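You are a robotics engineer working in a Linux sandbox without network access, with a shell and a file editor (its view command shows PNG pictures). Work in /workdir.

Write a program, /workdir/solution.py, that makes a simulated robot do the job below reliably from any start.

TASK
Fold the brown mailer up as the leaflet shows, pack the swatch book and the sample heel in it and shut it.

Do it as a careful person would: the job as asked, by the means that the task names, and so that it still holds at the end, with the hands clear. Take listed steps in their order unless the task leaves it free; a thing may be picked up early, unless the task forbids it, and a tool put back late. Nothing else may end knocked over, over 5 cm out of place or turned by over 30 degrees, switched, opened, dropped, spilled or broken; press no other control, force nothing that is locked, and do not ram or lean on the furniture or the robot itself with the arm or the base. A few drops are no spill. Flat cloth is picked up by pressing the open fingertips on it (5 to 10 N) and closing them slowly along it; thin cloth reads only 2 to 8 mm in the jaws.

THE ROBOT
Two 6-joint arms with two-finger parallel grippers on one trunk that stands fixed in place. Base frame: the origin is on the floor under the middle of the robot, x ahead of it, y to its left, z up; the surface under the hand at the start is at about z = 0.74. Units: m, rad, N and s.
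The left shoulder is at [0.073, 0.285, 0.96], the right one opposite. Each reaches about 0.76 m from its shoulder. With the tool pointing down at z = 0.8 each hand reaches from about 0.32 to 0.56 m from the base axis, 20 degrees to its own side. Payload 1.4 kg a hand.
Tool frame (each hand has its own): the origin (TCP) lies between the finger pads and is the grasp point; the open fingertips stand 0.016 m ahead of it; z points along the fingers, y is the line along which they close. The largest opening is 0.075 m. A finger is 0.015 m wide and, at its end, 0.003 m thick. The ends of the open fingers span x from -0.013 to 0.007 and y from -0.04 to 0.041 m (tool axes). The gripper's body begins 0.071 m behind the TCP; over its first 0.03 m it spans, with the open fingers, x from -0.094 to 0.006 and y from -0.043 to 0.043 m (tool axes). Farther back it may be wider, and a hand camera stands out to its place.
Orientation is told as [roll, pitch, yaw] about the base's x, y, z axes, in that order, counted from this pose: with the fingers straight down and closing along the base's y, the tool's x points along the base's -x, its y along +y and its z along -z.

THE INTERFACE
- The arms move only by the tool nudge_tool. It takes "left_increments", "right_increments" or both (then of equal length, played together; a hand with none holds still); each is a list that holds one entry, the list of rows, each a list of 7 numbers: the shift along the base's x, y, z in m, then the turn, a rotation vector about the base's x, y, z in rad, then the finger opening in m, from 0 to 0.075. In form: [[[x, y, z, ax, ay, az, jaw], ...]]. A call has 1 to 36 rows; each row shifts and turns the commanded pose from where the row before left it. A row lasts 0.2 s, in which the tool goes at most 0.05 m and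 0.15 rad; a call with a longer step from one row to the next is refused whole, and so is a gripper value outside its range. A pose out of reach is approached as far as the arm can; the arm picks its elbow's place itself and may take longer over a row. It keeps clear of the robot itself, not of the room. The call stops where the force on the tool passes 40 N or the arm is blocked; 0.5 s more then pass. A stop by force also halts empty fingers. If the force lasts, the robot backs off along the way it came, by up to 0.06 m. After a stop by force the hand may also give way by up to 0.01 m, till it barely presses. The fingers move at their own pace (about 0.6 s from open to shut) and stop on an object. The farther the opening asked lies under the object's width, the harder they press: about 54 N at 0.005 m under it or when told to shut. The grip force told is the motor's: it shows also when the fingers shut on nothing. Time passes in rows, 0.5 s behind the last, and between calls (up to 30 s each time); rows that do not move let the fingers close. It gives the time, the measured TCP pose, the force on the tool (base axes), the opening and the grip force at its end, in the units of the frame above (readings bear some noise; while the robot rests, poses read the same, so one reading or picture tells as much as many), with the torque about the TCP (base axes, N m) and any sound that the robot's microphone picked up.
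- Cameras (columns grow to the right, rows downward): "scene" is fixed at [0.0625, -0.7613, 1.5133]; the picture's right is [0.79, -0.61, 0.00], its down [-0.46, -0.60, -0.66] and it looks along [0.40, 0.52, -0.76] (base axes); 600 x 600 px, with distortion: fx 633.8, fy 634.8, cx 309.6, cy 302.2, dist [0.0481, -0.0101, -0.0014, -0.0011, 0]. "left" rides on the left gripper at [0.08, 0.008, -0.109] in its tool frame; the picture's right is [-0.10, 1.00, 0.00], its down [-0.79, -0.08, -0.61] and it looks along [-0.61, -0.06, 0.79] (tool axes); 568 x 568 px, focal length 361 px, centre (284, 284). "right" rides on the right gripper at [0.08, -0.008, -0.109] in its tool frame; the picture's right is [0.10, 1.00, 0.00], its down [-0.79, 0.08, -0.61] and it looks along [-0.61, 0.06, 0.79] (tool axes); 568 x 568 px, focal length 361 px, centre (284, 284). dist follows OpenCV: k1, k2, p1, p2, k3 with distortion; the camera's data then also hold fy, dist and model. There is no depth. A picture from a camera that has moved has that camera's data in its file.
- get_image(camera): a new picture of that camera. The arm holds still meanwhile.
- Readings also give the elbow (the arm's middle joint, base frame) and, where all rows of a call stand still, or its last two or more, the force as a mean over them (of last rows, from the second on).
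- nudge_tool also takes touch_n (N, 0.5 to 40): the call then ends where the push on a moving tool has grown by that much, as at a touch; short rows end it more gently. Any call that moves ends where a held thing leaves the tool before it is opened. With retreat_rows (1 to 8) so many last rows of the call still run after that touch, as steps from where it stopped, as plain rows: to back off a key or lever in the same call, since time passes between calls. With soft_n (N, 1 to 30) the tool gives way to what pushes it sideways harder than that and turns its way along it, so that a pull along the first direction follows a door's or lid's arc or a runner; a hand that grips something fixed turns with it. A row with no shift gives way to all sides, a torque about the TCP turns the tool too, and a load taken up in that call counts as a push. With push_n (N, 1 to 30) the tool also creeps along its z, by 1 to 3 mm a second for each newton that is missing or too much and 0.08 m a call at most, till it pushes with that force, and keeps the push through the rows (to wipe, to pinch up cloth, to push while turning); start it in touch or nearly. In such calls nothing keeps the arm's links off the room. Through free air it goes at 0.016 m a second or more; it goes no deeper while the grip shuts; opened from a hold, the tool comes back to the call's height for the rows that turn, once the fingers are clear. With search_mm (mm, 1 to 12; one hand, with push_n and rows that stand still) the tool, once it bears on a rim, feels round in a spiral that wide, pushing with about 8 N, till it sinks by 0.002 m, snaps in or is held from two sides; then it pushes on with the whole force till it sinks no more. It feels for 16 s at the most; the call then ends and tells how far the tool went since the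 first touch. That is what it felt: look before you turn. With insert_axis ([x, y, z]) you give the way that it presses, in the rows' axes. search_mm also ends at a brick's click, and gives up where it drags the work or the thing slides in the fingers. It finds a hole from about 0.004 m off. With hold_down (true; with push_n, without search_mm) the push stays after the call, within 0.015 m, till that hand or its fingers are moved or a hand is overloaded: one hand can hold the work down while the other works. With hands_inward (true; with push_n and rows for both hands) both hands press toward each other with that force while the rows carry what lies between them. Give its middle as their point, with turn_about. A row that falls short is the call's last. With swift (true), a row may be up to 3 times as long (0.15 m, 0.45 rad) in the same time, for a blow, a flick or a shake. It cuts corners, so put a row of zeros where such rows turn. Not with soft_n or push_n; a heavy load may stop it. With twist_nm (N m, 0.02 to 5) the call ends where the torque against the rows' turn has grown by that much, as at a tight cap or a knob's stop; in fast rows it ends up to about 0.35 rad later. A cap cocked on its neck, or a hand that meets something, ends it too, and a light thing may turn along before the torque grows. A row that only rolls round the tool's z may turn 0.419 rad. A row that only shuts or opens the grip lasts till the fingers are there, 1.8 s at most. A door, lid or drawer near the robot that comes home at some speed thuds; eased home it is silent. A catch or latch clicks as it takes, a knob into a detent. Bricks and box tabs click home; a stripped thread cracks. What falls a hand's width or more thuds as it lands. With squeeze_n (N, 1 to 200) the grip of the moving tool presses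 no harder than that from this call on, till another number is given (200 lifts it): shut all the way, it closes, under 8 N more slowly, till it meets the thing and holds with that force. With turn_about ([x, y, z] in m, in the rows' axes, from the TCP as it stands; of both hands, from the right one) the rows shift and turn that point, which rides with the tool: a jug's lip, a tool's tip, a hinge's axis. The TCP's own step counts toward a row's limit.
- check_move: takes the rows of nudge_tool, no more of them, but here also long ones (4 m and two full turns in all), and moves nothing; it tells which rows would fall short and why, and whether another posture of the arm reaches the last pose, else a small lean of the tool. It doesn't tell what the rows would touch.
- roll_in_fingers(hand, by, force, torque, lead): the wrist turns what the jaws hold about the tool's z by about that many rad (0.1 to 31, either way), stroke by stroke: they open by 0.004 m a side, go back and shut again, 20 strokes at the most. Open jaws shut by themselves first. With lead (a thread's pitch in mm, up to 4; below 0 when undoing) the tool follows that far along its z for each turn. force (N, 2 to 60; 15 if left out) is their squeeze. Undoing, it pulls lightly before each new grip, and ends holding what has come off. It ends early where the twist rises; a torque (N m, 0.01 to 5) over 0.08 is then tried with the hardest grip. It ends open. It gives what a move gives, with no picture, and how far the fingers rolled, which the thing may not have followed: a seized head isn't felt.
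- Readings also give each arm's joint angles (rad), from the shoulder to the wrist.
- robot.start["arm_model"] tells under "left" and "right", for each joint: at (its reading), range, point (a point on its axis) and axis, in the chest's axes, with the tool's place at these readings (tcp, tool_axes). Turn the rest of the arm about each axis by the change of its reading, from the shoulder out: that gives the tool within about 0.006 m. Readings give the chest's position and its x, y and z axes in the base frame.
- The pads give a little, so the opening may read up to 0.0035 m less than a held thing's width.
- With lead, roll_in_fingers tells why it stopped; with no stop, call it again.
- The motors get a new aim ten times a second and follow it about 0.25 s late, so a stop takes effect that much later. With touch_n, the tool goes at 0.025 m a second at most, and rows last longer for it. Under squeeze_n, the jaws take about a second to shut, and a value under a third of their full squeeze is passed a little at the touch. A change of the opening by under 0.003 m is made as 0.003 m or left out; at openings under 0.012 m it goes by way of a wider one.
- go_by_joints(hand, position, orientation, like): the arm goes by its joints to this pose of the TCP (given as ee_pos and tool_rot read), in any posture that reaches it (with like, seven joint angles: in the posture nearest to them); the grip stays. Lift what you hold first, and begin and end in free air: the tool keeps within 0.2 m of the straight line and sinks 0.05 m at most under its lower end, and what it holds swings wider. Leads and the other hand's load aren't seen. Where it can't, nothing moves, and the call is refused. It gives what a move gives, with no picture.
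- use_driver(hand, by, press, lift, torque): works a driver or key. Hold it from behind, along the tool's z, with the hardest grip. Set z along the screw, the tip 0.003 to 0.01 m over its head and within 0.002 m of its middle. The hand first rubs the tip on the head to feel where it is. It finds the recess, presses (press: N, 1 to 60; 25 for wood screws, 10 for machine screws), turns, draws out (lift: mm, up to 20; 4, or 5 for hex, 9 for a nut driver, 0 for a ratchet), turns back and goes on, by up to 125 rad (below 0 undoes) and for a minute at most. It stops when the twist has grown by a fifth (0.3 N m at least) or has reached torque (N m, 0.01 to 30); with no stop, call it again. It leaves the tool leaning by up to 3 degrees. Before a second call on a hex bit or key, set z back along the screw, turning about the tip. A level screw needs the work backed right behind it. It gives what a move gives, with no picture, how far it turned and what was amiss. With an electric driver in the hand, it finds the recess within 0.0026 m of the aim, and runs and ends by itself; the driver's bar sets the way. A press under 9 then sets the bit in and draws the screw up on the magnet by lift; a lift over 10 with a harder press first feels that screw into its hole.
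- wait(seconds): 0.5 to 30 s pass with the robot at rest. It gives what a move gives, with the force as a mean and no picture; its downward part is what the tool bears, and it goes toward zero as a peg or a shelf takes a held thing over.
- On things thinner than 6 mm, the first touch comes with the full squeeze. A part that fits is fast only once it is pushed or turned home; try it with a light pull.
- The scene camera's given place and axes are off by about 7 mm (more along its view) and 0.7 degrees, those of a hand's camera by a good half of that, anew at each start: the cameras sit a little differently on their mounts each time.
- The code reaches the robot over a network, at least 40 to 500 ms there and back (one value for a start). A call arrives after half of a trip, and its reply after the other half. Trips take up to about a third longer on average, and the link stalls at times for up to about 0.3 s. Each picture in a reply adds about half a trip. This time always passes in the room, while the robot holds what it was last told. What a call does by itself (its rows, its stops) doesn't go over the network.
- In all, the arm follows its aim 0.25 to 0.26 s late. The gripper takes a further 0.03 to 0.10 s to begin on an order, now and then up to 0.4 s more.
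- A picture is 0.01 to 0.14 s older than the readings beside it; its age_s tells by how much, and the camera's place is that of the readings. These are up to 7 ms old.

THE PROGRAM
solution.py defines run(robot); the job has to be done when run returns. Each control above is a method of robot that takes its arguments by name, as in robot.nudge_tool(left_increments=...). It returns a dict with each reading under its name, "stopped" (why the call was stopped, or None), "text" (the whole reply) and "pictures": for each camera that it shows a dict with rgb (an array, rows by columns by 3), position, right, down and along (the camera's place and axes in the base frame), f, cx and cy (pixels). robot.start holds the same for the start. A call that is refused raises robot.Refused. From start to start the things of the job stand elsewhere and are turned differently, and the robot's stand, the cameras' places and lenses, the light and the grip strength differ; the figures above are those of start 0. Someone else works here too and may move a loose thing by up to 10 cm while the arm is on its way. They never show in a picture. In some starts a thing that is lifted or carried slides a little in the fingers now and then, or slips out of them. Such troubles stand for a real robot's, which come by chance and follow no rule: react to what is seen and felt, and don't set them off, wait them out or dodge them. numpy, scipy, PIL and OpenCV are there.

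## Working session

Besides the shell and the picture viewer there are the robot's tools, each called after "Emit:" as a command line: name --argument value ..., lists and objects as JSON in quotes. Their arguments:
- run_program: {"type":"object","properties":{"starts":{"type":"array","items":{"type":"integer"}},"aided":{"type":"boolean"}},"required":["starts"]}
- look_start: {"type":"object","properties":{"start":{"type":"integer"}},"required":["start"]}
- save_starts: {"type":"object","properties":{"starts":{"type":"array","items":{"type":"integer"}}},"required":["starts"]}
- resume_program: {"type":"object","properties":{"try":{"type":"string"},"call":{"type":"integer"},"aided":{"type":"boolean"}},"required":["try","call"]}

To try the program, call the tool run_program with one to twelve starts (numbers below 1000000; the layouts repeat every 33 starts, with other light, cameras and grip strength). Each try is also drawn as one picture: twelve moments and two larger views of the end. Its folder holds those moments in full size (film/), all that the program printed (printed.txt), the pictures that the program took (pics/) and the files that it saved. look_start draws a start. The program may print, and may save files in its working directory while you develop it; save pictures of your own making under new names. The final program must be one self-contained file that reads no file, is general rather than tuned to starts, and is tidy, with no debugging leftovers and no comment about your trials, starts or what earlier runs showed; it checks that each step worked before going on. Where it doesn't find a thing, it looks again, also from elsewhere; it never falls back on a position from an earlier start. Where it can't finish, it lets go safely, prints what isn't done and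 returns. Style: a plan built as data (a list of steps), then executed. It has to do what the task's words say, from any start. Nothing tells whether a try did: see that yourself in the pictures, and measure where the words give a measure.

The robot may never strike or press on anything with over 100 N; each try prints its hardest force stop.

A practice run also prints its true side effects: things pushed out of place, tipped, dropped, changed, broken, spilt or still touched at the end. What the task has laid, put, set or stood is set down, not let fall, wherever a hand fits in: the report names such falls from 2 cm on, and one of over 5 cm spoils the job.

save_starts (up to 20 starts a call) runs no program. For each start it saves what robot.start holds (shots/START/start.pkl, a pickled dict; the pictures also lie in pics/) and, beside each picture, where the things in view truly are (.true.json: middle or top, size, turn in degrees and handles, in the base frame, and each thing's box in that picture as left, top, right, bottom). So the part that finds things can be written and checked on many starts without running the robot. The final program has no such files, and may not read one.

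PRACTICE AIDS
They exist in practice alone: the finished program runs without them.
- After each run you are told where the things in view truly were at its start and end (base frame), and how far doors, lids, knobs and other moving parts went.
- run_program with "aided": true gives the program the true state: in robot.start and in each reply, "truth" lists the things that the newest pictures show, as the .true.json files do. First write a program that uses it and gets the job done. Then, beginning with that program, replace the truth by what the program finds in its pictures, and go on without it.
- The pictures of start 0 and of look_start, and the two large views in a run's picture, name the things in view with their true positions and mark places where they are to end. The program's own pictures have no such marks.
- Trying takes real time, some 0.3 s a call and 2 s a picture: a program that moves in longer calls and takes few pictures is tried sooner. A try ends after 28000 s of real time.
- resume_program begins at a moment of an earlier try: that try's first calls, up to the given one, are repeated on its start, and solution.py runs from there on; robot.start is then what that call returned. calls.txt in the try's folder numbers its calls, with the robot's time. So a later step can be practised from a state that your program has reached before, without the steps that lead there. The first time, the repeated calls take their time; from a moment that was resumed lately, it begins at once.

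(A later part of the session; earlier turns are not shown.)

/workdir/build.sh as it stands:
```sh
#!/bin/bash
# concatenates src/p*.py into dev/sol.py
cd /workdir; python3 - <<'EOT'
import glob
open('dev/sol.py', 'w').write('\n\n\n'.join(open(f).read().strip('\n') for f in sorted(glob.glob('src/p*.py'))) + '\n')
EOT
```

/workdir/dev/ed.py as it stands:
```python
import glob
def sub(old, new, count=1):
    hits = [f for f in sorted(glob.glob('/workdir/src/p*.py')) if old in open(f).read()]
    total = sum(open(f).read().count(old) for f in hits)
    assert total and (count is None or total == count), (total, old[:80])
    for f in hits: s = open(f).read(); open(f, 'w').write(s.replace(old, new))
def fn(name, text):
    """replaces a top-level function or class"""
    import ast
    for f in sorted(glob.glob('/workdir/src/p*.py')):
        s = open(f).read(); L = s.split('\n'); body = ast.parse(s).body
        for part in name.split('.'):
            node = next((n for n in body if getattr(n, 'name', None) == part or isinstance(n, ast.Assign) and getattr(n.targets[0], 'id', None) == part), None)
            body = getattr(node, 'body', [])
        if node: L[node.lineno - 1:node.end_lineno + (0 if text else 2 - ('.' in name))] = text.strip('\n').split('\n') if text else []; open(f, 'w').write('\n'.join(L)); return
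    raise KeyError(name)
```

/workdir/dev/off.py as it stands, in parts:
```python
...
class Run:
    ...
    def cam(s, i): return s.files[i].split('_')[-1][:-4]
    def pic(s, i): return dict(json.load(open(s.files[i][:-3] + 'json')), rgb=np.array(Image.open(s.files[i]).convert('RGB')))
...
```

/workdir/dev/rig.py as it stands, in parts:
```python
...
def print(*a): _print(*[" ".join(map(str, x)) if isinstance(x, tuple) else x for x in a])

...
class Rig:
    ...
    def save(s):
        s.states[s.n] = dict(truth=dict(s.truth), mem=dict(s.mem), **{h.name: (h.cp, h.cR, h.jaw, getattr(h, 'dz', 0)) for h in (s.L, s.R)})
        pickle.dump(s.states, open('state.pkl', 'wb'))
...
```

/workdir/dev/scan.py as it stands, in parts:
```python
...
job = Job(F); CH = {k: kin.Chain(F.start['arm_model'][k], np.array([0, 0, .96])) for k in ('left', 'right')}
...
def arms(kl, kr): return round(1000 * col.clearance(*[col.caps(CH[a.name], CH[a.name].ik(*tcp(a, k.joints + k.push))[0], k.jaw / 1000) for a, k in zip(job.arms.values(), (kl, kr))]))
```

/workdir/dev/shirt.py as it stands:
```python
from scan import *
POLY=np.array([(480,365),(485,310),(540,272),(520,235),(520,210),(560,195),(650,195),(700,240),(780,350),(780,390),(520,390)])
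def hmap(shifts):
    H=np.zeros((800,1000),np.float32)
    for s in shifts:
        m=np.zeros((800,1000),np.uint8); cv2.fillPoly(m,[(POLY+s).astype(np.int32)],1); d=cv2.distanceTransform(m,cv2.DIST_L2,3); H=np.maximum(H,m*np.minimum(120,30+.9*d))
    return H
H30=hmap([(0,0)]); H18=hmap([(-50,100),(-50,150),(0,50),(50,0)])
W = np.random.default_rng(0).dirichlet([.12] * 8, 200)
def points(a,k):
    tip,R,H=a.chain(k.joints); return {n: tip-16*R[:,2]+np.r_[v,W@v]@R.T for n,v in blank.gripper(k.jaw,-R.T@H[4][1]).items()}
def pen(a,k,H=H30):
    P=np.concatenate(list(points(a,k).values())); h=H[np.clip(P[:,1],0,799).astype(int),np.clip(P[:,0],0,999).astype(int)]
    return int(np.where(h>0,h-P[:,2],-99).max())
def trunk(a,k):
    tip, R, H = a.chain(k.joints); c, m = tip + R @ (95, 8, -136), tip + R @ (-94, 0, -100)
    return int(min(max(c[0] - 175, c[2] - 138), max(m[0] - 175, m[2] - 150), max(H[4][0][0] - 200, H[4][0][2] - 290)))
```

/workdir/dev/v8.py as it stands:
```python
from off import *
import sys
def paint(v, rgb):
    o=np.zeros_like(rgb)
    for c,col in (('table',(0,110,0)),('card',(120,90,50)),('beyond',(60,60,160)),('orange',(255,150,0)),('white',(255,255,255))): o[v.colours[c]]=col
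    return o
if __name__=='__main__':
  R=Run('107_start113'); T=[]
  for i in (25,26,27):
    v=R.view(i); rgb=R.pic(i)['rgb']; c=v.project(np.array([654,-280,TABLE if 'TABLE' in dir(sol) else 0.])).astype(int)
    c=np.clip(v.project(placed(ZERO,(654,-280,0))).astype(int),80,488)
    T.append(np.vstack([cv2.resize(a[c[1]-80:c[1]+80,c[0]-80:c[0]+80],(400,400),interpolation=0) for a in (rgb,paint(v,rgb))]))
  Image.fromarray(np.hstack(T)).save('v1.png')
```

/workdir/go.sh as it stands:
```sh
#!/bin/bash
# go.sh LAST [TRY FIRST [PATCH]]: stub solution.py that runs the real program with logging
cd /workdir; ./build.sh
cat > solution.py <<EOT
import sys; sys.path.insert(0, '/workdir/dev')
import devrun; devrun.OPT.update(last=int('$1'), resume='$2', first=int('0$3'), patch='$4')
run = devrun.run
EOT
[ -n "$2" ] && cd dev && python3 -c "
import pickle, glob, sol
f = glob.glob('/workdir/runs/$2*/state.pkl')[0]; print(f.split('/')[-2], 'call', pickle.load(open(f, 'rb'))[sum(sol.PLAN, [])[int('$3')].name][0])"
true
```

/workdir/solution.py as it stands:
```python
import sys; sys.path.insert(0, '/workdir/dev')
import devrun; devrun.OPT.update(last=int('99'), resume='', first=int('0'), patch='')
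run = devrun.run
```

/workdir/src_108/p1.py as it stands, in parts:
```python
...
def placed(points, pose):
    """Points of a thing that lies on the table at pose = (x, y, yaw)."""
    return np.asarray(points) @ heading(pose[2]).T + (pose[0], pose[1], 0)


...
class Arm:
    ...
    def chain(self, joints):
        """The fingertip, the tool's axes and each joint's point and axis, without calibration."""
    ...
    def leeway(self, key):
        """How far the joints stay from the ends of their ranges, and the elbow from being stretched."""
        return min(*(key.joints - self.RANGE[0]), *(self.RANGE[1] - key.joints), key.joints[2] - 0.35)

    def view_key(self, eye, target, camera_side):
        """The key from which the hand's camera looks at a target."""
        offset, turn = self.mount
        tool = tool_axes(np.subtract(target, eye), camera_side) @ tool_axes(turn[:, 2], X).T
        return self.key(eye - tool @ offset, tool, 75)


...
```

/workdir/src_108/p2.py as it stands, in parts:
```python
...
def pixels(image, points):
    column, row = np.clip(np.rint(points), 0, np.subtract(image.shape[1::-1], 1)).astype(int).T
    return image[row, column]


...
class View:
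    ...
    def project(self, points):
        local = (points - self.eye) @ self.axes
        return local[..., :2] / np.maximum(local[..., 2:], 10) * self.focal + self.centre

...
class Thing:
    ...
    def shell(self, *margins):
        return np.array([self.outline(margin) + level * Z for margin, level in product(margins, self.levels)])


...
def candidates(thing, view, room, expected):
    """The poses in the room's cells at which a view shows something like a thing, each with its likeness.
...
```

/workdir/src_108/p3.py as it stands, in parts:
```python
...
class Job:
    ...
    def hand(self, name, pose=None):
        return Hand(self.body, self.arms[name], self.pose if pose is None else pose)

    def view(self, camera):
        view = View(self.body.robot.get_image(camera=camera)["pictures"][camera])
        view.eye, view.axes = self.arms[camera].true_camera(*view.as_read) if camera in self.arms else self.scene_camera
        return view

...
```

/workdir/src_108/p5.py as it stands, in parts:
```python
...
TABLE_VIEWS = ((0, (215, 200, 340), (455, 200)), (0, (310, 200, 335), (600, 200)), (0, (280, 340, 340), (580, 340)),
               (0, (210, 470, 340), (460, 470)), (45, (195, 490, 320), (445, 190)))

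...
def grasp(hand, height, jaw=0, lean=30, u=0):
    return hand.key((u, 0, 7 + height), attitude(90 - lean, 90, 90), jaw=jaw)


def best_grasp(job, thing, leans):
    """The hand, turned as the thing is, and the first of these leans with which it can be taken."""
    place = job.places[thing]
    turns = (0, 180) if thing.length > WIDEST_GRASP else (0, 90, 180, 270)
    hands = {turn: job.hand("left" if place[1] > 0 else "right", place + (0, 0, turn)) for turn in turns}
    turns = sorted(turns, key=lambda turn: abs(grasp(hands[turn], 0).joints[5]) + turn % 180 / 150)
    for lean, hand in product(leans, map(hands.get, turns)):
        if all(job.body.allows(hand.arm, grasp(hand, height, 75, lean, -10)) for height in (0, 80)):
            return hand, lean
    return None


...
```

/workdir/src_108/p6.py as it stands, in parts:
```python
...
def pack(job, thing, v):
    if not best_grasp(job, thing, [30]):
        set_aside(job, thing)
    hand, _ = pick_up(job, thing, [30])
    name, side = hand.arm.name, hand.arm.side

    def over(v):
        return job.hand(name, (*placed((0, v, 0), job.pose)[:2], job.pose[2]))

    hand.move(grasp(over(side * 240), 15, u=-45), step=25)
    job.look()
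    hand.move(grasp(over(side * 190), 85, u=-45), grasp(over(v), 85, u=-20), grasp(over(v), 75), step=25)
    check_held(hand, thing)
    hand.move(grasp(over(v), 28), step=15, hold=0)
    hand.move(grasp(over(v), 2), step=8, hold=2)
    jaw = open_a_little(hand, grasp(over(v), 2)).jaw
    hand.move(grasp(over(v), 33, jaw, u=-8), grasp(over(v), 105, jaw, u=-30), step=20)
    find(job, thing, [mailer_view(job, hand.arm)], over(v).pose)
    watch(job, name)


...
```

```bash
cd /workdir; sed -n '/^class Body/,$p' src/p1.py
```

```text
class Body:
    """Moves the two arms through lists of keys."""

    def __init__(self, robot):
        self.robot = robot
        self.arms = {name: Arm(name, robot.start) for name in ("left", "right")}
        self.heard = ""

    def listen(self, reply):
        for arm in self.arms.values():
            arm.read(reply)
        self.heard += str(reply.get("heard") or "")

    def wait(self, seconds):
        self.listen(self.robot.wait(seconds=seconds))

    def move(self, paths, step=12, hold=1, **options):
        """Goes in straight lines, by at most step mm a row, then stands still for hold rows.

        The robot stops, and both arms go slack, when card slides from between two fingers or
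        jolts a hand that only holds. The move is then taken up again where it was.
        """
        holding = {arm: [arm.aim] for arm in self.arms.values() if np.any(arm.aim.push) and arm not in paths}
        harmless = ["left the tool"] + [f"({arm.name} hand): the force" for arm in holding]
        for count in range(6):
            rows, stages = self.rows(paths, step, hold)
            stop, row = self.send(rows, options)
            if not stop:
                if max(arm.astray() for arm in paths) < 32:
                    return
                raise Trouble("something holds a hand back")
            for arm in self.arms.values() if "now the measured" in stop else paths:
                arm.slacken()
            if not any(words in stop for words in harmless):
                break
            if count > 1 and stages[row] == stages[-1] and not holding:
                return
            paths = {arm: keys[stages[row]:] or keys[-1:] for arm, keys in {**holding, **paths}.items()}
        raise Trouble(stop)

    @staticmethod
    def rows(paths, step, hold):
        """The rows for each arm, and the index of the key that each row leads to."""
        rows, stages = {arm: [] for arm in paths}, []
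        for stage in range(max(map(len, paths.values()))):
            legs = [arm.aim_at(keys[min(stage, len(keys) - 1)]) for arm, keys in paths.items()]
            count = 1 + int(max(max(np.linalg.norm(shift) / step, np.linalg.norm(turn) / 0.14)
                                for shift, turn, _ in legs))
            stages += [stage] * count
            for arm, (shift, turn, jaws) in zip(paths, legs):
                rows[arm] += [np.r_[shift / count / 1000, turn / count, jaw / 1000].tolist()
                              for jaw in np.linspace(*jaws, count + 1)[1:]]
        for arm in paths:
            rows[arm] += [[0.0] * 6 + rows[arm][-1][6:]] * hold
        return rows, stages + stages[-1:] * hold

    def allows(self, arm, key):
        """Whether an arm would get to a key while it keeps clear of the robot."""
        shift, turn, _ = copy(arm).aim_at(key)
        row = np.r_[shift / 1000, turn, key.jaw / 1000].tolist()
        return arm.leeway(key) > 0.1 and "every row" in self.robot.check_move(**{arm.name + "_increments": [[row]]})["text"]

    def send(self, rows, options):
        """Gives why the robot stopped short, if it did, and in which row."""
        for first in range(0, max(map(len, rows.values())), 36):
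            increments = {arm.name + "_increments": [rows[arm][first:first + 36]] for arm in rows}
            try:
                reply = self.robot.nudge_tool(**increments, **options)
            except self.robot.Refused as refusal:
                return str(refusal), first
            self.listen(reply)
            if reply["stopped"]:
                row = re.search(r"row (\d+)", reply["stopped"])
                return reply["stopped"], first + int(row[1]) - 1 if row else first
            if "short by" in reply["text"]:
                return "the arm can't get there", first
        return None, None

    def swing(self, paths, hold=0):
        """Goes through free air, turning the joints evenly from key to key."""
        fine = {}
        for arm, keys in paths.items():
            joints, jaw, fine[arm] = arm.inverse(*arm.command), arm.aim.jaw, []
            for key in keys:
                count = 1 + int(np.abs(key.joints - joints).max() / 0.12)
                fine[arm] += [Key(joints + (key.joints - joints) * part, 0, jaw + (key.jaw - jaw) * part)
                              for part in np.linspace(0, 1, count + 1)[1:]]
                joints, jaw = key.joints, key.jaw
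        self.move(fine, step=45, hold=hold)
```

```bash
cd /workdir/dev; grep -n "SIGHT\|TROUBLE" ../runs/107_start113/log.txt | cut -c1-150 | head -12; cat > s3.py <<'E'
from shirt import *
a=job.arms['left']
for x,y in ((180,218),(153,311),(200,280),(170,370),(220,200)):
  o=[]
  for yaw in (-60,-24,0,30,90):
    ok=[]
    for lean in (15,0,-15,-30,-45,30,45):
      for turn in (0,180):
        h=job.hand('left',(x,y,yaw+turn)); ks=[grasp(h,z,75,lean,u) for z,u in ((0,-10),(80,-10))]
        if all(a.leeway(k)>.1 and trunk(a,k)>0 for k in ks): ok.append('%d%s'%(lean,"'"*(turn>0)))
    o.append('%d:[%s]'%(yaw,' '.join(ok)))
  print(x,y,*o)
for lean in (-15,-30,-45):
    print(lean,[(x,y) for x in (370,410,450) for y in (360,400,440) if a.leeway(grasp(job.hand('left',(x,y,20)),40,0,lean))>.25])
from v8 import *
R=Run('107_start113'); T=[]
for i,f in enumerate(R.files):
    n=int(f.split('/')[-1].split('_')[0])
    if 80<n<150 and R.cam(i)!='scene':
        v=R.view(i); c=[(p.round(),round(float(s),2)) for p,s in candidates(BOOK,v,np.ones(CELLS.shape[:2]),np.array([244,287,0])) if p[0]<300]
        if c: print(n,c); T.append(np.vstack([R.pic(i)['rgb'],paint(v,R.pic(i)['rgb'])]))
Image.fromarray(np.hstack(T[:3])).resize((400*len(T[:3]),800)).save('v1.png')
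E
python3 s3.py
```

```text
3: #63 SIGHT0 book n10 last 0,0,0 -> 251,287,156 true 244,287,-24
4: #63 SIGHT1 heel n10 last 0,0,0 -> 652,-285,46 true 654,-276,49
8: #69 SIGHT2 book n1 last 251,287,156 -> 249,287,156 true 244,287,-24
13:  TROUBLE the swatch book isn't in the fingers
19: #94 SIGHT3 book n6 last 249,287,156 -> False true 153,311,-23
20: #94 SIGHT4 book n1 last 249,287,156 -> False true 153,311,-23
21: #94 SIGHT5 book n1 last 249,287,156 -> False true 153,311,-23
22: #94 SIGHT6 book n1 last 249,287,156 -> False true 153,311,-23
23: #94 SIGHT7 book n1 last 249,287,156 -> False true 153,311,-23
24: #94 SIGHT8 book n1 last 249,287,156 -> False true 153,311,-23
25: #94 SIGHT9 book n1 last 249,287,156 -> False true 153,311,-23
26: #107 SIGHT10 book n6 last 249,287,156 -> False true 153,311,-23
180 218 -60:[-15 -30 -45] -24:[0 -15 -30 -45] 0:[0 -15 -30 -45] 30:[0 -15 -30 -45] 90:[]
153 311 -60:[-30 -45] -24:[-15 -30 -45] 0:[-15 -30 -45] 30:[-15 -30 -45] 90:[]
200 280 -60:[0 -15 -30 -45] -24:[0 -15 -30 -45] 0:[0 -15 -30 -45] 30:[0 -15 -30 -45] 90:[]
170 370 -60:[-15 -30 -45] -24:[0 -15 -30 -45] 0:[0 -15 -30 -45] 30:[-15 -30 -45] 90:[]
220 200 -60:[0 -15 -30 -45] -24:[0 -15 -30 -45] 0:[0 -15 -30 -45] 30:[0 -15 -30 -45] 90:[15' 0' -15 -15' -30 -30' -45 -45' 30' 45']
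-15 [(370, 360), (370, 400), (370, 440), (410, 360), (410, 400)]
-30 []
-45 []
82 [(array([249., 287., 156.]), 1.99), (array([250., 286., 156.]), 1.99), (array([261., 282., 156.]), 1.66)]
107 [(array([159., 310., 158.]), 1.11)]
133 [(array([160., 309., 158.]), 0.82)]
145 [(array([160., 311., 156.]), 1.08)]
```

View /workdir/dev/v1.png

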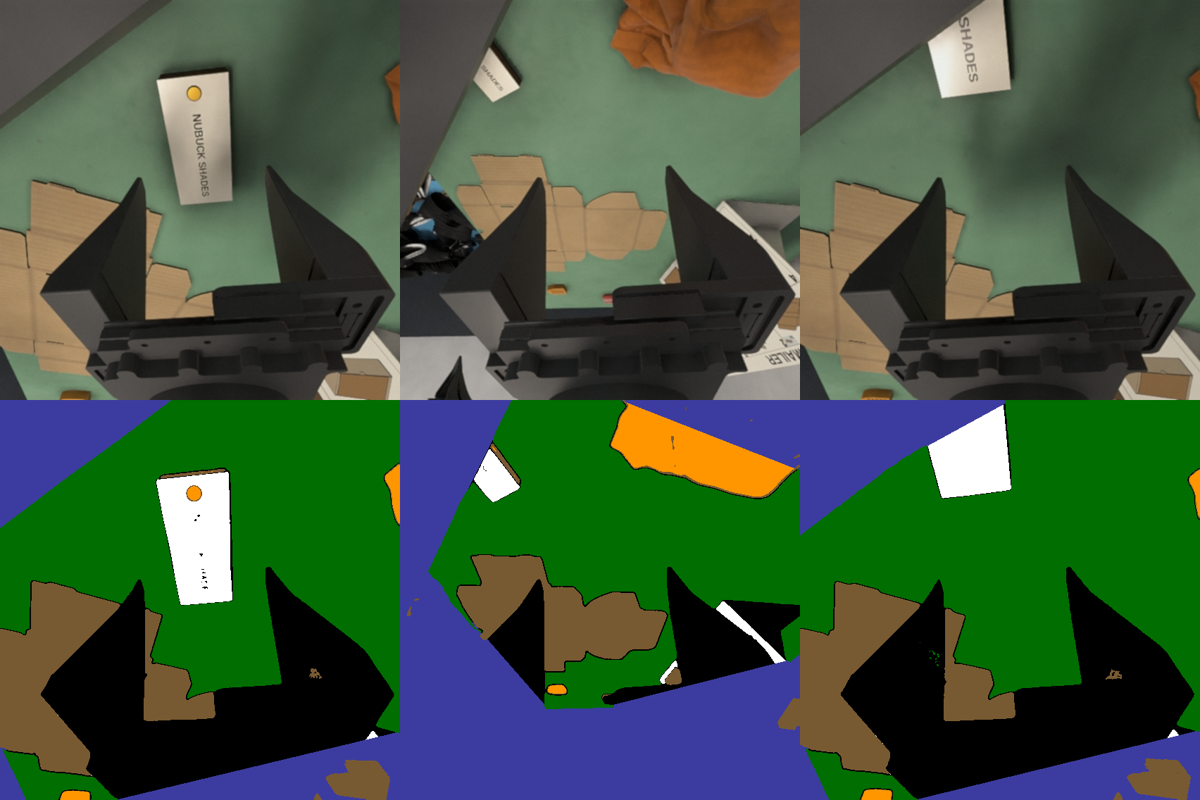

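```bash
cd /workdir/dev; cat > s4.py <<'E'
from shirt import *
for name in ('left','right'):
  a=job.arms[name]
  for spin,eye,t in ((45,(195,490,320),(445,190)),(100,(300,440,310),(200,290)),(90,(320,450,310),(220,290)),(80,(320,470,310),(220,290)),(100,(340,420,300),(220,280)),(90,(350,450,300),(250,290))):
    k=a.view_key(np.multiply(eye,(1,a.side,1)),(t[0],a.side*t[1],0),(-cos(spin),a.side*sin(spin),0)); print(name,spin,eye,t,k.joints,round(a.leeway(k),2),a.chain(k.joints)[0])
E
python3 s4.py
```

```text
left 45 (195, 490, 320) (445, 190) [ 0.49 -0.15  1.97  1.28  0.22  1.25] 0.25 [262.15 407.46 216.77]
left 100 (300, 440, 310) (200, 290) [ 0.05 -0.17  2.22  1.2  -0.21  1.81] 0.24 [259.94 389.24 176.59]
left 90 (320, 450, 310) (220, 290) [ 0.07  0.04  2.04  1.28 -0.21  1.65] 0.25 [278.1  396.06 178.42]
left 80 (320, 470, 310) (220, 290) [ 0.14  0.18  1.91  1.39 -0.2   1.55] 0.14 [276.79 409.36 181.8 ]
left 100 (340, 420, 300) (220, 280) [-0.04  0.03  2.08  1.23 -0.22  1.72] 0.3 [290.43 372.43 168.63]
left 90 (350, 450, 300) (250, 290) [ 0.06  0.17  1.94  1.27 -0.2   1.65] 0.26 [307.03 394.43 169.44]
right 45 (195, 490, 320) (445, 190) [-0.49 -0.14  1.97  1.28 -0.22 -1.25] 0.25 [ 263.62 -407.99  215.82]
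right 100 (300, 440, 310) (200, 290) [-0.05 -0.16  2.22  1.19  0.2  -1.81] 0.24 [ 261.11 -388.73  175.29]
right 90 (320, 450, 310) (220, 290) [-0.07  0.05  2.04  1.28  0.21 -1.65] 0.25 [ 279.23 -395.77  177.01]
right 80 (320, 470, 310) (220, 290) [-0.14  0.18  1.91  1.38  0.2  -1.55] 0.15 [ 277.83 -409.27  180.31]
right 100 (340, 420, 300) (220, 280) [ 0.04  0.04  2.08  1.22  0.21 -1.72] 0.31 [ 291.5  -371.94  167.24]
right 90 (350, 450, 300) (250, 290) [-0.06  0.17  1.94  1.27  0.2  -1.64] 0.26 [ 308.15 -394.13  168.03]
```

```bash
cd /workdir/dev; sed -i 's/for spin,eye,t in .*/for spin,eye,t in ((90,(320,430,310),(215,190)),(95,(320,420,300),(215,190))):/' s4.py; python3 s4.py; cat > e1.py <<'E'
from ed import *
sub('(45, (195, 490, 320), (445, 190)))','(45, (195, 490, 320), (445, 190)), (95, (320, 420, 300), (215, 190)))')
sub('''def best_grasp(job, thing, leans):
    """The hand, turned as the thing is, and the first of these leans with which it can be taken."""''','''def best_grasp(job, thing, leans, spare=12):
    """The hand, turned as the thing is, and the first of these leans that takes it with room to spare."""''')
sub('grasp(hand, height, 75, lean, -10)) for height in (0, 80)','grasp(hand, height, 75, lean, -spare)) for height in (0, 80)')
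sub('if not best_grasp(job, thing, [30]):','if not best_grasp(job, thing, [30], spare=30):')
E
python3 e1.py; cd ..; ./go.sh 2; cd dev; python3 dry.py 14 0 2
```

```text
left 90 (320, 430, 310) (215, 190) [ 0.02  0.06  1.94  1.4  -0.03  1.59] 0.13 [279.91 352.69 190.02]
left 95 (320, 420, 300) (215, 190) [-0.02  0.    2.02  1.32 -0.02  1.64] 0.21 [279.78 343.4  179.61]
right 90 (320, 430, 310) (215, 190) [-0.02  0.06  1.94  1.39  0.03 -1.59] 0.14 [ 281.04 -352.24  188.66]
right 95 (320, 420, 300) (215, 190) [ 0.02  0.    2.02  1.31  0.02 -1.64] 0.22 [ 280.94 -342.82  178.32]
0 find the mailer, the swatch book and the sample heel
1 set the swatch book aside
    straddle 973  TRUNK=6
    straddle 973  TRUNK=-24
    pick_up 993  TRUNK=-24
    pick_up 994  TRUNK=-17
2 set the sample heel aside
```

Emit:
run_program --starts '[113]' --aided true

```text
start 113: the program ran to its end; ended at 139 s after 83 calls; force stops 0; side effects: none; picture: runs/109_start113/film.png
truly, at the start (base frame, m): brown mailer middle [0.399, 0.0, 0.741], turned -50.0 degrees; swatch book middle [0.244, 0.287, 0.748], turned -24.0 degrees; brown mailer inside top [0.403, 0.003, 0.743], turned -50.0 degrees; sample heel middle [0.654, -0.276, 0.748], turned 49.0 degrees; brown mailer left back ear middle [0.389, 0.159, 0.741], turned to 0.0 degrees (shut 90.0, open 0.0); brown mailer left lid wing middle [0.471, 0.212, 0.741], turned to 0.0 degrees (shut 90.0, open 0.0); brown mailer left wall top middle [0.29, 0.13, 0.741], turned to 0.0 degrees (shut 90.0, open 0.0); brown mailer left outer wall middle [0.312, 0.104, 0.741], turned to 0.0 degrees (shut 90.0, open 0.0); brown mailer left inner wall middle [0.268, 0.156, 0.741], turned to 0.0 degrees (shut 90.0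, open 0.0); brown mailer back wall middle [0.473, 0.062, 0.741], turned to -0.0 degrees (shut 90.0, open 0.0); brown mailer lid middle [0.544, 0.123, 0.741], turned to 0.0 degrees (shut 90.0, open 0.0); brown mailer left front ear middle [0.245, 0.038, 0.741], turned to -0.0 degrees (shut 90.0, open 0.0); brown mailer tuck flap middle [0.613, 0.181, 0.741], turned to -0.0 degrees (shut 90.0, open 0.0); brown mailer front wall middle [0.327, -0.061, 0.741], turned to 0.0 degrees (shut 90.0, open 0.0); brown mailer right back ear middle [0.554, -0.037, 0.741], turned to 0.0 degrees (shut 90.0, open 0.0); brown mailer right lid wing middle [0.62, 0.035, 0.741], turned to 0.0 degrees (shut 90.0, open 0.0)
truly, at the end (base frame, m): brown mailer middle [0.399, 0.0, 0.741], turned -50.0 degrees; swatch book middle [0.445, 0.422, 0.748], turned 21.0 degrees; brown mailer inside top [0.403, 0.003, 0.743], turned -50.0 degrees; sample heel middle [0.654, -0.276, 0.748], turned 49.0 degrees; brown mailer left back ear middle [0.389, 0.159, 0.741], turned to 0.0 degrees (shut 90.0, open 0.0); brown mailer right front ear middle [0.41, -0.159, 0.741], turned to -0.0 degrees (shut 90.0, open 0.0); brown mailer left lid wing middle [0.471, 0.212, 0.741], turned to 0.0 degrees (shut 90.0, open 0.0); brown mailer left inner wall middle [0.268, 0.156, 0.741], turned to 0.0 degrees (shut 90.0, open 0.0); brown mailer left wall top middle [0.29, 0.13, 0.741], turned to 0.0 degrees (shut 90.0, open 0.0); brown mailer left outer wall middle [0.312, 0.104, 0.741], turned to 0.0 degrees (shut 90.0, open 0.0); brown mailer right wall top middle [0.509, -0.129, 0.741], turned to 0.0 degrees (shut 90.0, open 0.0); brown mailer right inner wall middle [0.531, -0.156, 0.741], turned to 0.0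 degrees (shut 90.0, open 0.0); brown mailer right outer wall middle [0.486, -0.103, 0.741], turned to 0.0 degrees (shut 90.0, open 0.0); brown mailer front wall middle [0.327, -0.061, 0.741], turned to 0.0 degrees (shut 90.0, open 0.0); brown mailer back wall middle [0.473, 0.062, 0.741], turned to -0.0 degrees (shut 90.0, open 0.0); brown mailer lid middle [0.544, 0.123, 0.741], turned to 0.0 degrees (shut 90.0, open 0.0)
truly, parts that move: brown mailer left back ear turns from 90 (shut) to 0 (open) degrees: 0 at the start, 0 to 0 on the way, 0 at the end; brown mailer left lid wing turns from 90 (shut) to 0 (open) degrees: 0 at the start, 0 to 0 on the way, 0 at the end; brown mailer left wall top turns from 90 (shut) to 0 (open) degrees: 0 at the start, 0 to 0 on the way, 0 at the end; brown mailer left outer wall turns from 90 (shut) to 0 (open) degrees: 0 at the start, 0 to 0 on the way, 0 at the end; brown mailer left inner wall turns from 90 (shut) to 0 (open) degrees: 0 at the start, 0 to 0 on the way, 0 at the end; brown mailer back wall turns from 90 (shut) to 0 (open) degrees: -0 at the start, -0 to -0 on the way, -0 at the end; brown mailer lid turns from 90 (shut) to 0 (open) degrees: 0 at the start, 0 to 0 on the way, 0 at the end; brown mailer left front ear turns from 90 (shut) to 0 (open) degrees: -0 at the start, -0 to -0 on the way, -0 at the end
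  STOP None  short by 0.02 m and 0.07 rad; no clear posture reaches the last pose from here; it does with the tool turned by [-0.07, 0.244, -0.035] rad about the base axe
END #83
```

```bash
cd /workdir/dev; cat > s5.py <<'E'
from v8 import *
R=Run('109_start113'); i=17; v=R.view(i); rgb=R.pic(i)['rgb'].copy(); print(R.files[i])
room = cv2.blur(R.job.free.astype(float), (5, 5)) > .85
for p in ((153,311,-23),(180,218,-21),(190,370,-23)):
    cv2.polylines(rgb,[v.project(placed(BOOK.shell(0),p)[0]).astype(np.int32)],True,(255,0,0)); print(p,pixels(room,(np.array([p])-CELLS[0,0])[:,1::-1]/CELL))
Image.fromarray(rgb).save('v1.png')
E
python3 s5.py
```

```text
/workdir/runs/109_start113/pics/042_left.png
(153, 311, -23) [ True]
(180, 218, -21) [ True]
(190, 370, -23) [ True]
```

View /workdir/dev/v1.png

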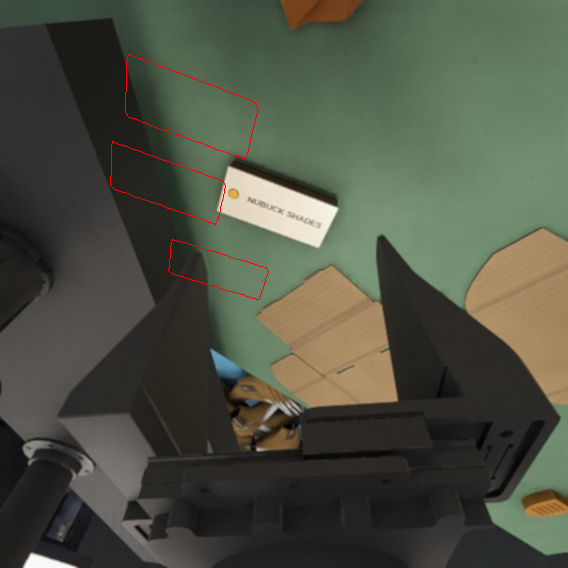

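```bash
cd /workdir/dev; sed -i 's/for spin,eye,t in .*/for spin,eye,t in ((100,(320,380,300),(215,150)),):/' s4.py; python3 s4.py; cat > e1.py <<'E'
from ed import *
sub('(95, (320, 420, 300), (215, 190))','(100, (320, 380, 300), (215, 150))')
E
python3 e1.py; cd ..; ./build.sh; cd dev; python3 dry.py 14 0 0; python3 dry.py 3 0 0; cd ..; cp dev/sol.py solution.py; python3 -m pyflakes solution.py 2>&1 | head; awk 'length>125' solution.py | wc -l; rm -rf src_110; cp -r src src_110
```

```text
left 100 (320, 380, 300) (215, 150) [-0.17 -0.06  2.07  1.27  0.02  1.57] 0.26 [281.07 303.18 179.32]
right 100 (320, 380, 300) (215, 150) [ 0.17 -0.06  2.07  1.26 -0.02 -1.57] 0.27 [ 282.26 -302.48  178.13]
0 find the mailer, the swatch book and the sample heel
0 find the mailer, the swatch book and the sample heel
python3.13: No module named pyflakes
0
```

Emit:
run_program --starts '[132,133,134,135,136,137,138,139,140,141]' --aided false

```text
start 132: the program ran to its end; ended at 1248 s after 566 calls; force stops 0; side effects: none; picture: runs/110_start132/film.png
truly, at the start (base frame, m): brown mailer middle [0.33, -0.109, 0.741], turned -84.0 degrees; swatch book middle [0.415, 0.182, 0.748], turned -70.0 degrees; brown mailer inside top [0.334, -0.109, 0.743], turned -84.0 degrees; sample heel middle [0.379, -0.516, 0.748], turned 25.0 degrees; brown mailer left outer wall middle [0.315, 0.025, 0.741], turned to 0.0 degrees (shut 90.0, open 0.0); brown mailer left front ear middle [0.222, 0.008, 0.741], turned to -0.0 degrees (shut 90.0, open 0.0); brown mailer left wall top middle [0.311, 0.059, 0.741], turned to 0.0 degrees (shut 90.0, open 0.0); brown mailer left inner wall middle [0.307, 0.094, 0.741], turned to 0.0 degrees (shut 90.0, open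 0.0); brown mailer left back ear middle [0.409, 0.029, 0.741], turned to 0.0 degrees (shut 90.0, open 0.0); brown mailer front wall middle [0.235, -0.12, 0.741], turned to 0.0 degrees (shut 90.0, open 0.0); brown mailer back wall middle [0.425, -0.099, 0.741], turned to -0.0 degrees (shut 90.0, open 0.0); brown mailer left lid wing middle [0.507, 0.027, 0.741], turned to 0.0 degrees (shut 90.0, open 0.0); brown mailer lid middle [0.518, -0.088, 0.741], turned to 0.0 degrees (shut 90.0, open 0.0); brown mailer right front ear middle [0.251, -0.248, 0.741], turned to -0.0 degrees (shut 90.0, open 0.0); brown mailer right outer wall middle [0.345, -0.243, 0.741], turned to 0.0 degrees (shut 90.0, open 0.0); brown mailer right back ear middle [0.438, -0.227, 0.741], turned to 0.0 degrees (shut 90.0, open 0.0)
truly, at the end (base frame, m): brown mailer right wall top middle [0.437, -0.106, 0.804], turned to 91.2 degrees (shut 90.0, open 0.0); brown mailer left wall top middle [0.433, 0.095, 0.804], turned to 91.1 degrees (shut 90.0, open 0.0); brown mailer right outer wall middle [0.437, -0.109, 0.773], turned to 89.6 degrees (shut 90.0, open 0.0); brown mailer right lid wing middle [0.436, -0.098, 0.779], turned to 89.1 degrees (shut 90.0, open 0.0); brown mailer left outer wall middle [0.433, 0.098, 0.773], turned to 89.6 degrees (shut 90.0, open 0.0); brown mailer left lid wing middle [0.433, 0.087, 0.779], turned to 89.1 degrees (shut 90.0, open 0.0); brown mailer left inner wall middle [0.433, 0.091, 0.773], turned to 88.2 degrees (shut 90.0, open 0.0); brown mailer lid middle [0.435, -0.005, 0.802], turned to 90.9 degrees (shut 90.0, open 0.0); brown mailer front wall middle [0.37, -0.007, 0.773], turned to 89.2 degrees (shut 90.0, open 0.0); brown mailer back wall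 middle [0.498, -0.004, 0.773], turned to 91.2 degrees (shut 90.0, open 0.0); orange t-shirt middle [0.633, 0.343, 0.784], its own corners (two of the hem, then the upper outer ends) [[0.625, 0.437, 0.744], [0.652, 0.333, 0.742], [0.504, 0.423, 0.752], [0.692, 0.412, 0.741]], the middle of its top edge [0.601, 0.233, 0.744], 12% lying open; mailer leaflet middle [0.809, -0.273, 0.873], turned -85.0 degrees
truly, parts that move: brown mailer left outer wall turns from 90 (shut) to 0 (open) degrees: 0 at the start, 0 to 90.4 on the way, 89.6 at the end; brown mailer left front ear turns from 90 (shut) to 0 (open) degrees: -0 at the start, -4.8 to 156.1 on the way, 89.6 at the end; brown mailer left wall top turns from 90 (shut) to 0 (open) degrees: 0 at the start, 0 to 98.3 on the way, 91.1 at the end; brown mailer left inner wall turns from 90 (shut) to 0 (open) degrees: 0 at the start, 0 to 110.8 on the way, 88.2 at the end; brown mailer left back ear turns from 90 (shut) to 0 (open) degrees: 0 at the start, -64.2 to 147.4 on the way, 89.6 at the end; brown mailer front wall turns from 90 (shut) to 0 (open) degrees: 0 at the start, 0 to 137.1 on the way, 89.2 at the end; brown mailer back wall turns from 90 (shut) to 0 (open) degrees: -0 at the start, -0.3 to 157.9 on the way, 91.2 at the end; brown mailer left lid wing turns from 90 (shut) to 0 (open) degrees: 0 at the start, 0 to 144.5 on the way, 89.1 at the end
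The mailer is folded, packed and shut.

start 133: the program ran to its end; ended at 1146 s after 570 calls; force stops 0; side effects: none; picture: runs/110_start133/film.png
truly, at the start (base frame, m): brown mailer middle [0.374, -0.162, 0.741], turned -80.0 degrees; swatch book middle [0.37, 0.207, 0.748], turned 177.0 degrees; brown mailer inside top [0.378, -0.162, 0.743], turned -80.0 degrees; sample heel middle [0.433, -0.519, 0.748], turned -16.0 degrees; brown mailer right front ear middle [0.303, -0.305, 0.741], turned to -0.0 degrees (shut 90.0, open 0.0); brown mailer left front ear middle [0.26, -0.051, 0.741], turned to -0.0 degrees (shut 90.0, open 0.0); brown mailer left wall top middle [0.346, 0.005, 0.741], turned to 0.0 degrees (shut 90.0, open 0.0); brown mailer left inner wall middle [0.34, 0.039, 0.741], turned to 0.0 degrees (shut 90.0, open 0.0); brown mailer right outer wall middle [0.397, -0.295, 0.741], turned to 0.0 degrees (shut 90.0, open 0.0); brown mailer right wall top middle [0.403, -0.33, 0.741], turned to 0.0 degrees (shut 90.0, open 0.0); brown mailer left outer wall middle [0.352, -0.029, 0.741], turned to 0.0 degrees (shut 90.0, open 0.0); brown mailer right inner wall middle [0.409, -0.364, 0.741], turned to 0.0 degrees (shut 90.0, open 0.0); brown mailer front wall middle [0.281, -0.178, 0.741], turned to 0.0 degrees (shut 90.0, open 0.0); brown mailer right back ear middle [0.489, -0.273, 0.741], turned to 0.0 degrees (shut 90.0, open 0.0); brown mailer left back ear middle [0.446, -0.02, 0.741], turned to 0.0 degrees (shut 90.0, open 0.0); brown mailer back wall middle [0.469, -0.146, 0.741], turned to -0.0 degrees (shut 90.0, open 0.0)
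truly, at the end (base frame, m): brown mailer right wall top middle [0.426, -0.106, 0.804], turned to 91.2 degrees (shut 90.0, open 0.0); brown mailer left wall top middle [0.43, 0.095, 0.804], turned to 91.1 degrees (shut 90.0, open 0.0); brown mailer right outer wall middle [0.426, -0.109, 0.773], turned to 89.6 degrees (shut 90.0, open 0.0); brown mailer right lid wing middle [0.426, -0.098, 0.779], turned to 89.1 degrees (shut 90.0, open 0.0); brown mailer left outer wall middle [0.43, 0.098, 0.773], turned to 89.6 degrees (shut 90.0, open 0.0); brown mailer left lid wing middle [0.43, 0.087, 0.779], turned to 89.1 degrees (shut 90.0, open 0.0); brown mailer lid middle [0.429, -0.005, 0.802], turned to 90.9 degrees (shut 90.0, open 0.0); brown mailer front wall middle [0.364, -0.004, 0.773], turned to 89.2 degrees (shut 90.0, open 0.0); brown mailer tuck flap middle [0.367, -0.004, 0.772], turned to 88.7 degrees (shut 90.0, open 0.0); brown mailer back wall middle [0.492, -0.006, 0.773], turned to 91.2 degrees (shut 90.0, open 0.0); orange t-shirt middle [0.683, 0.343, 0.784], its own corners (two of the hem, then the upper outer ends) [[0.675, 0.437, 0.744], [0.702, 0.333, 0.742], [0.554, 0.424, 0.752], [0.742, 0.412, 0.741]], the middle of its top edge [0.651, 0.233, 0.744], 12% lying open
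truly, parts that move: brown mailer right front ear turns from 90 (shut) to 0 (open) degrees: -0 at the start, -3.9 to 156.5 on the way, 89.6 at the end; brown mailer left front ear turns from 90 (shut) to 0 (open) degrees: -0 at the start, -3.9 to 159.7 on the way, 89.6 at the end; brown mailer left wall top turns from 90 (shut) to 0 (open) degrees: 0 at the start, -0.2 to 99.1 on the way, 91.1 at the end; brown mailer left inner wall turns from 90 (shut) to 0 (open) degrees: 0 at the start, 0 to 108.7 on the way, 88.3 at the end; brown mailer right outer wall turns from 90 (shut) to 0 (open) degrees: 0 at the start, 0 to 90.5 on the way, 89.6 at the end; brown mailer right wall top turns from 90 (shut) to 0 (open) degrees: 0 at the start, 0 to 98.2 on the way, 91.2 at the end; brown mailer left outer wall turns from 90 (shut) to 0 (open) degrees: 0 at the start, 0 to 90.5 on the way, 89.6 at the end; brown mailer right inner wall turns from 90 (shut) to 0 (open) degrees: 0 at the start, 0 to 109 on the way, 88.2 at the end
The mailer is folded, packed and shut.

start 134: the program ran to its end; ended at 1173 s after 613 calls; force stops 0; side effects: none; picture: runs/110_start134/film.png
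truly, at the start (base frame, m): brown mailer middle [0.347, -0.077, 0.741], turned -68.0 degrees; swatch book middle [0.409, 0.19, 0.748], turned -15.0 degrees; brown mailer inside top [0.351, -0.076, 0.743], turned -68.0 degrees; sample heel middle [0.323, -0.499, 0.748], turned 23.0 degrees; brown mailer left outer wall middle [0.296, 0.048, 0.741], turned to 0.0 degrees (shut 90.0, open 0.0); brown mailer left wall top middle [0.283, 0.08, 0.741], turned to 0.0 degrees (shut 90.0, open 0.0); brown mailer right front ear middle [0.309, -0.232, 0.741], turned to -0.0 degrees (shut 90.0, open 0.0); brown mailer left front ear middle [0.211, 0.006, 0.741], turned to -0.0 degrees (shut 90.0, open 0.0); brown mailer left inner wall middle [0.27, 0.111, 0.741], turned to 0.0 degrees (shut 90.0, open 0.0); brown mailer left back ear middle [0.385, 0.077, 0.741], turned to 0.0 degrees (shut 90.0, open 0.0); brown mailer right wall top middle [0.412, -0.235, 0.741], turned to 0.0 degrees (shut 90.0, open 0.0); brown mailer right outer wall middle [0.398, -0.202, 0.741], turned to 0.0 degrees (shut 90.0, open 0.0); brown mailer right inner wall middle [0.425, -0.266, 0.741], turned to 0.0 degrees (shut 90.0, open 0.0); brown mailer front wall middle [0.259, -0.114, 0.741], turned to 0.0 degrees (shut 90.0, open 0.0); brown mailer back wall middle [0.436, -0.041, 0.741], turned to -0.0 degrees (shut 90.0, open 0.0); brown mailer left lid wing middle [0.48, 0.102, 0.741], turned to 0.0 degrees (shut 90.0, open 0.0)
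truly, at the end (base frame, m): brown mailer right wall top middle [0.414, -0.111, 0.804], turned to 91.0 degrees (shut 90.0, open 0.0); brown mailer left wall top middle [0.416, 0.089, 0.805], turned to 90.3 degrees (shut 90.0, open 0.0); brown mailer right outer wall middle [0.414, -0.115, 0.773], turned to 89.6 degrees (shut 90.0, open 0.0); brown mailer right lid wing middle [0.414, -0.104, 0.779], turned to 89.1 degrees (shut 90.0, open 0.0); brown mailer left outer wall middle [0.416, 0.092, 0.773], turned to 89.6 degrees (shut 90.0, open 0.0); brown mailer left lid wing middle [0.416, 0.081, 0.779], turned to 89.1 degrees (shut 90.0, open 0.0); brown mailer left inner wall middle [0.416, 0.085, 0.773], turned to 89.0 degrees (shut 90.0, open 0.0); brown mailer lid middle [0.415, -0.011, 0.802], turned to 91.0 degrees (shut 90.0, open 0.0); brown mailer front wall middle [0.35, -0.01, 0.773], turned to 89.2 degrees (shut 90.0, open 0.0); brown mailer back wall middle [0.478, -0.012, 0.773], turned to 91.1 degrees (shut 90.0, open 0.0); orange t-shirt middle [0.633, 0.343, 0.784], its own corners (two of the hem, then the upper outer ends) [[0.625, 0.437, 0.744], [0.652, 0.333, 0.742], [0.504, 0.424, 0.752], [0.692, 0.412, 0.741]], the middle of its top edge [0.601, 0.233, 0.744], 12% lying open
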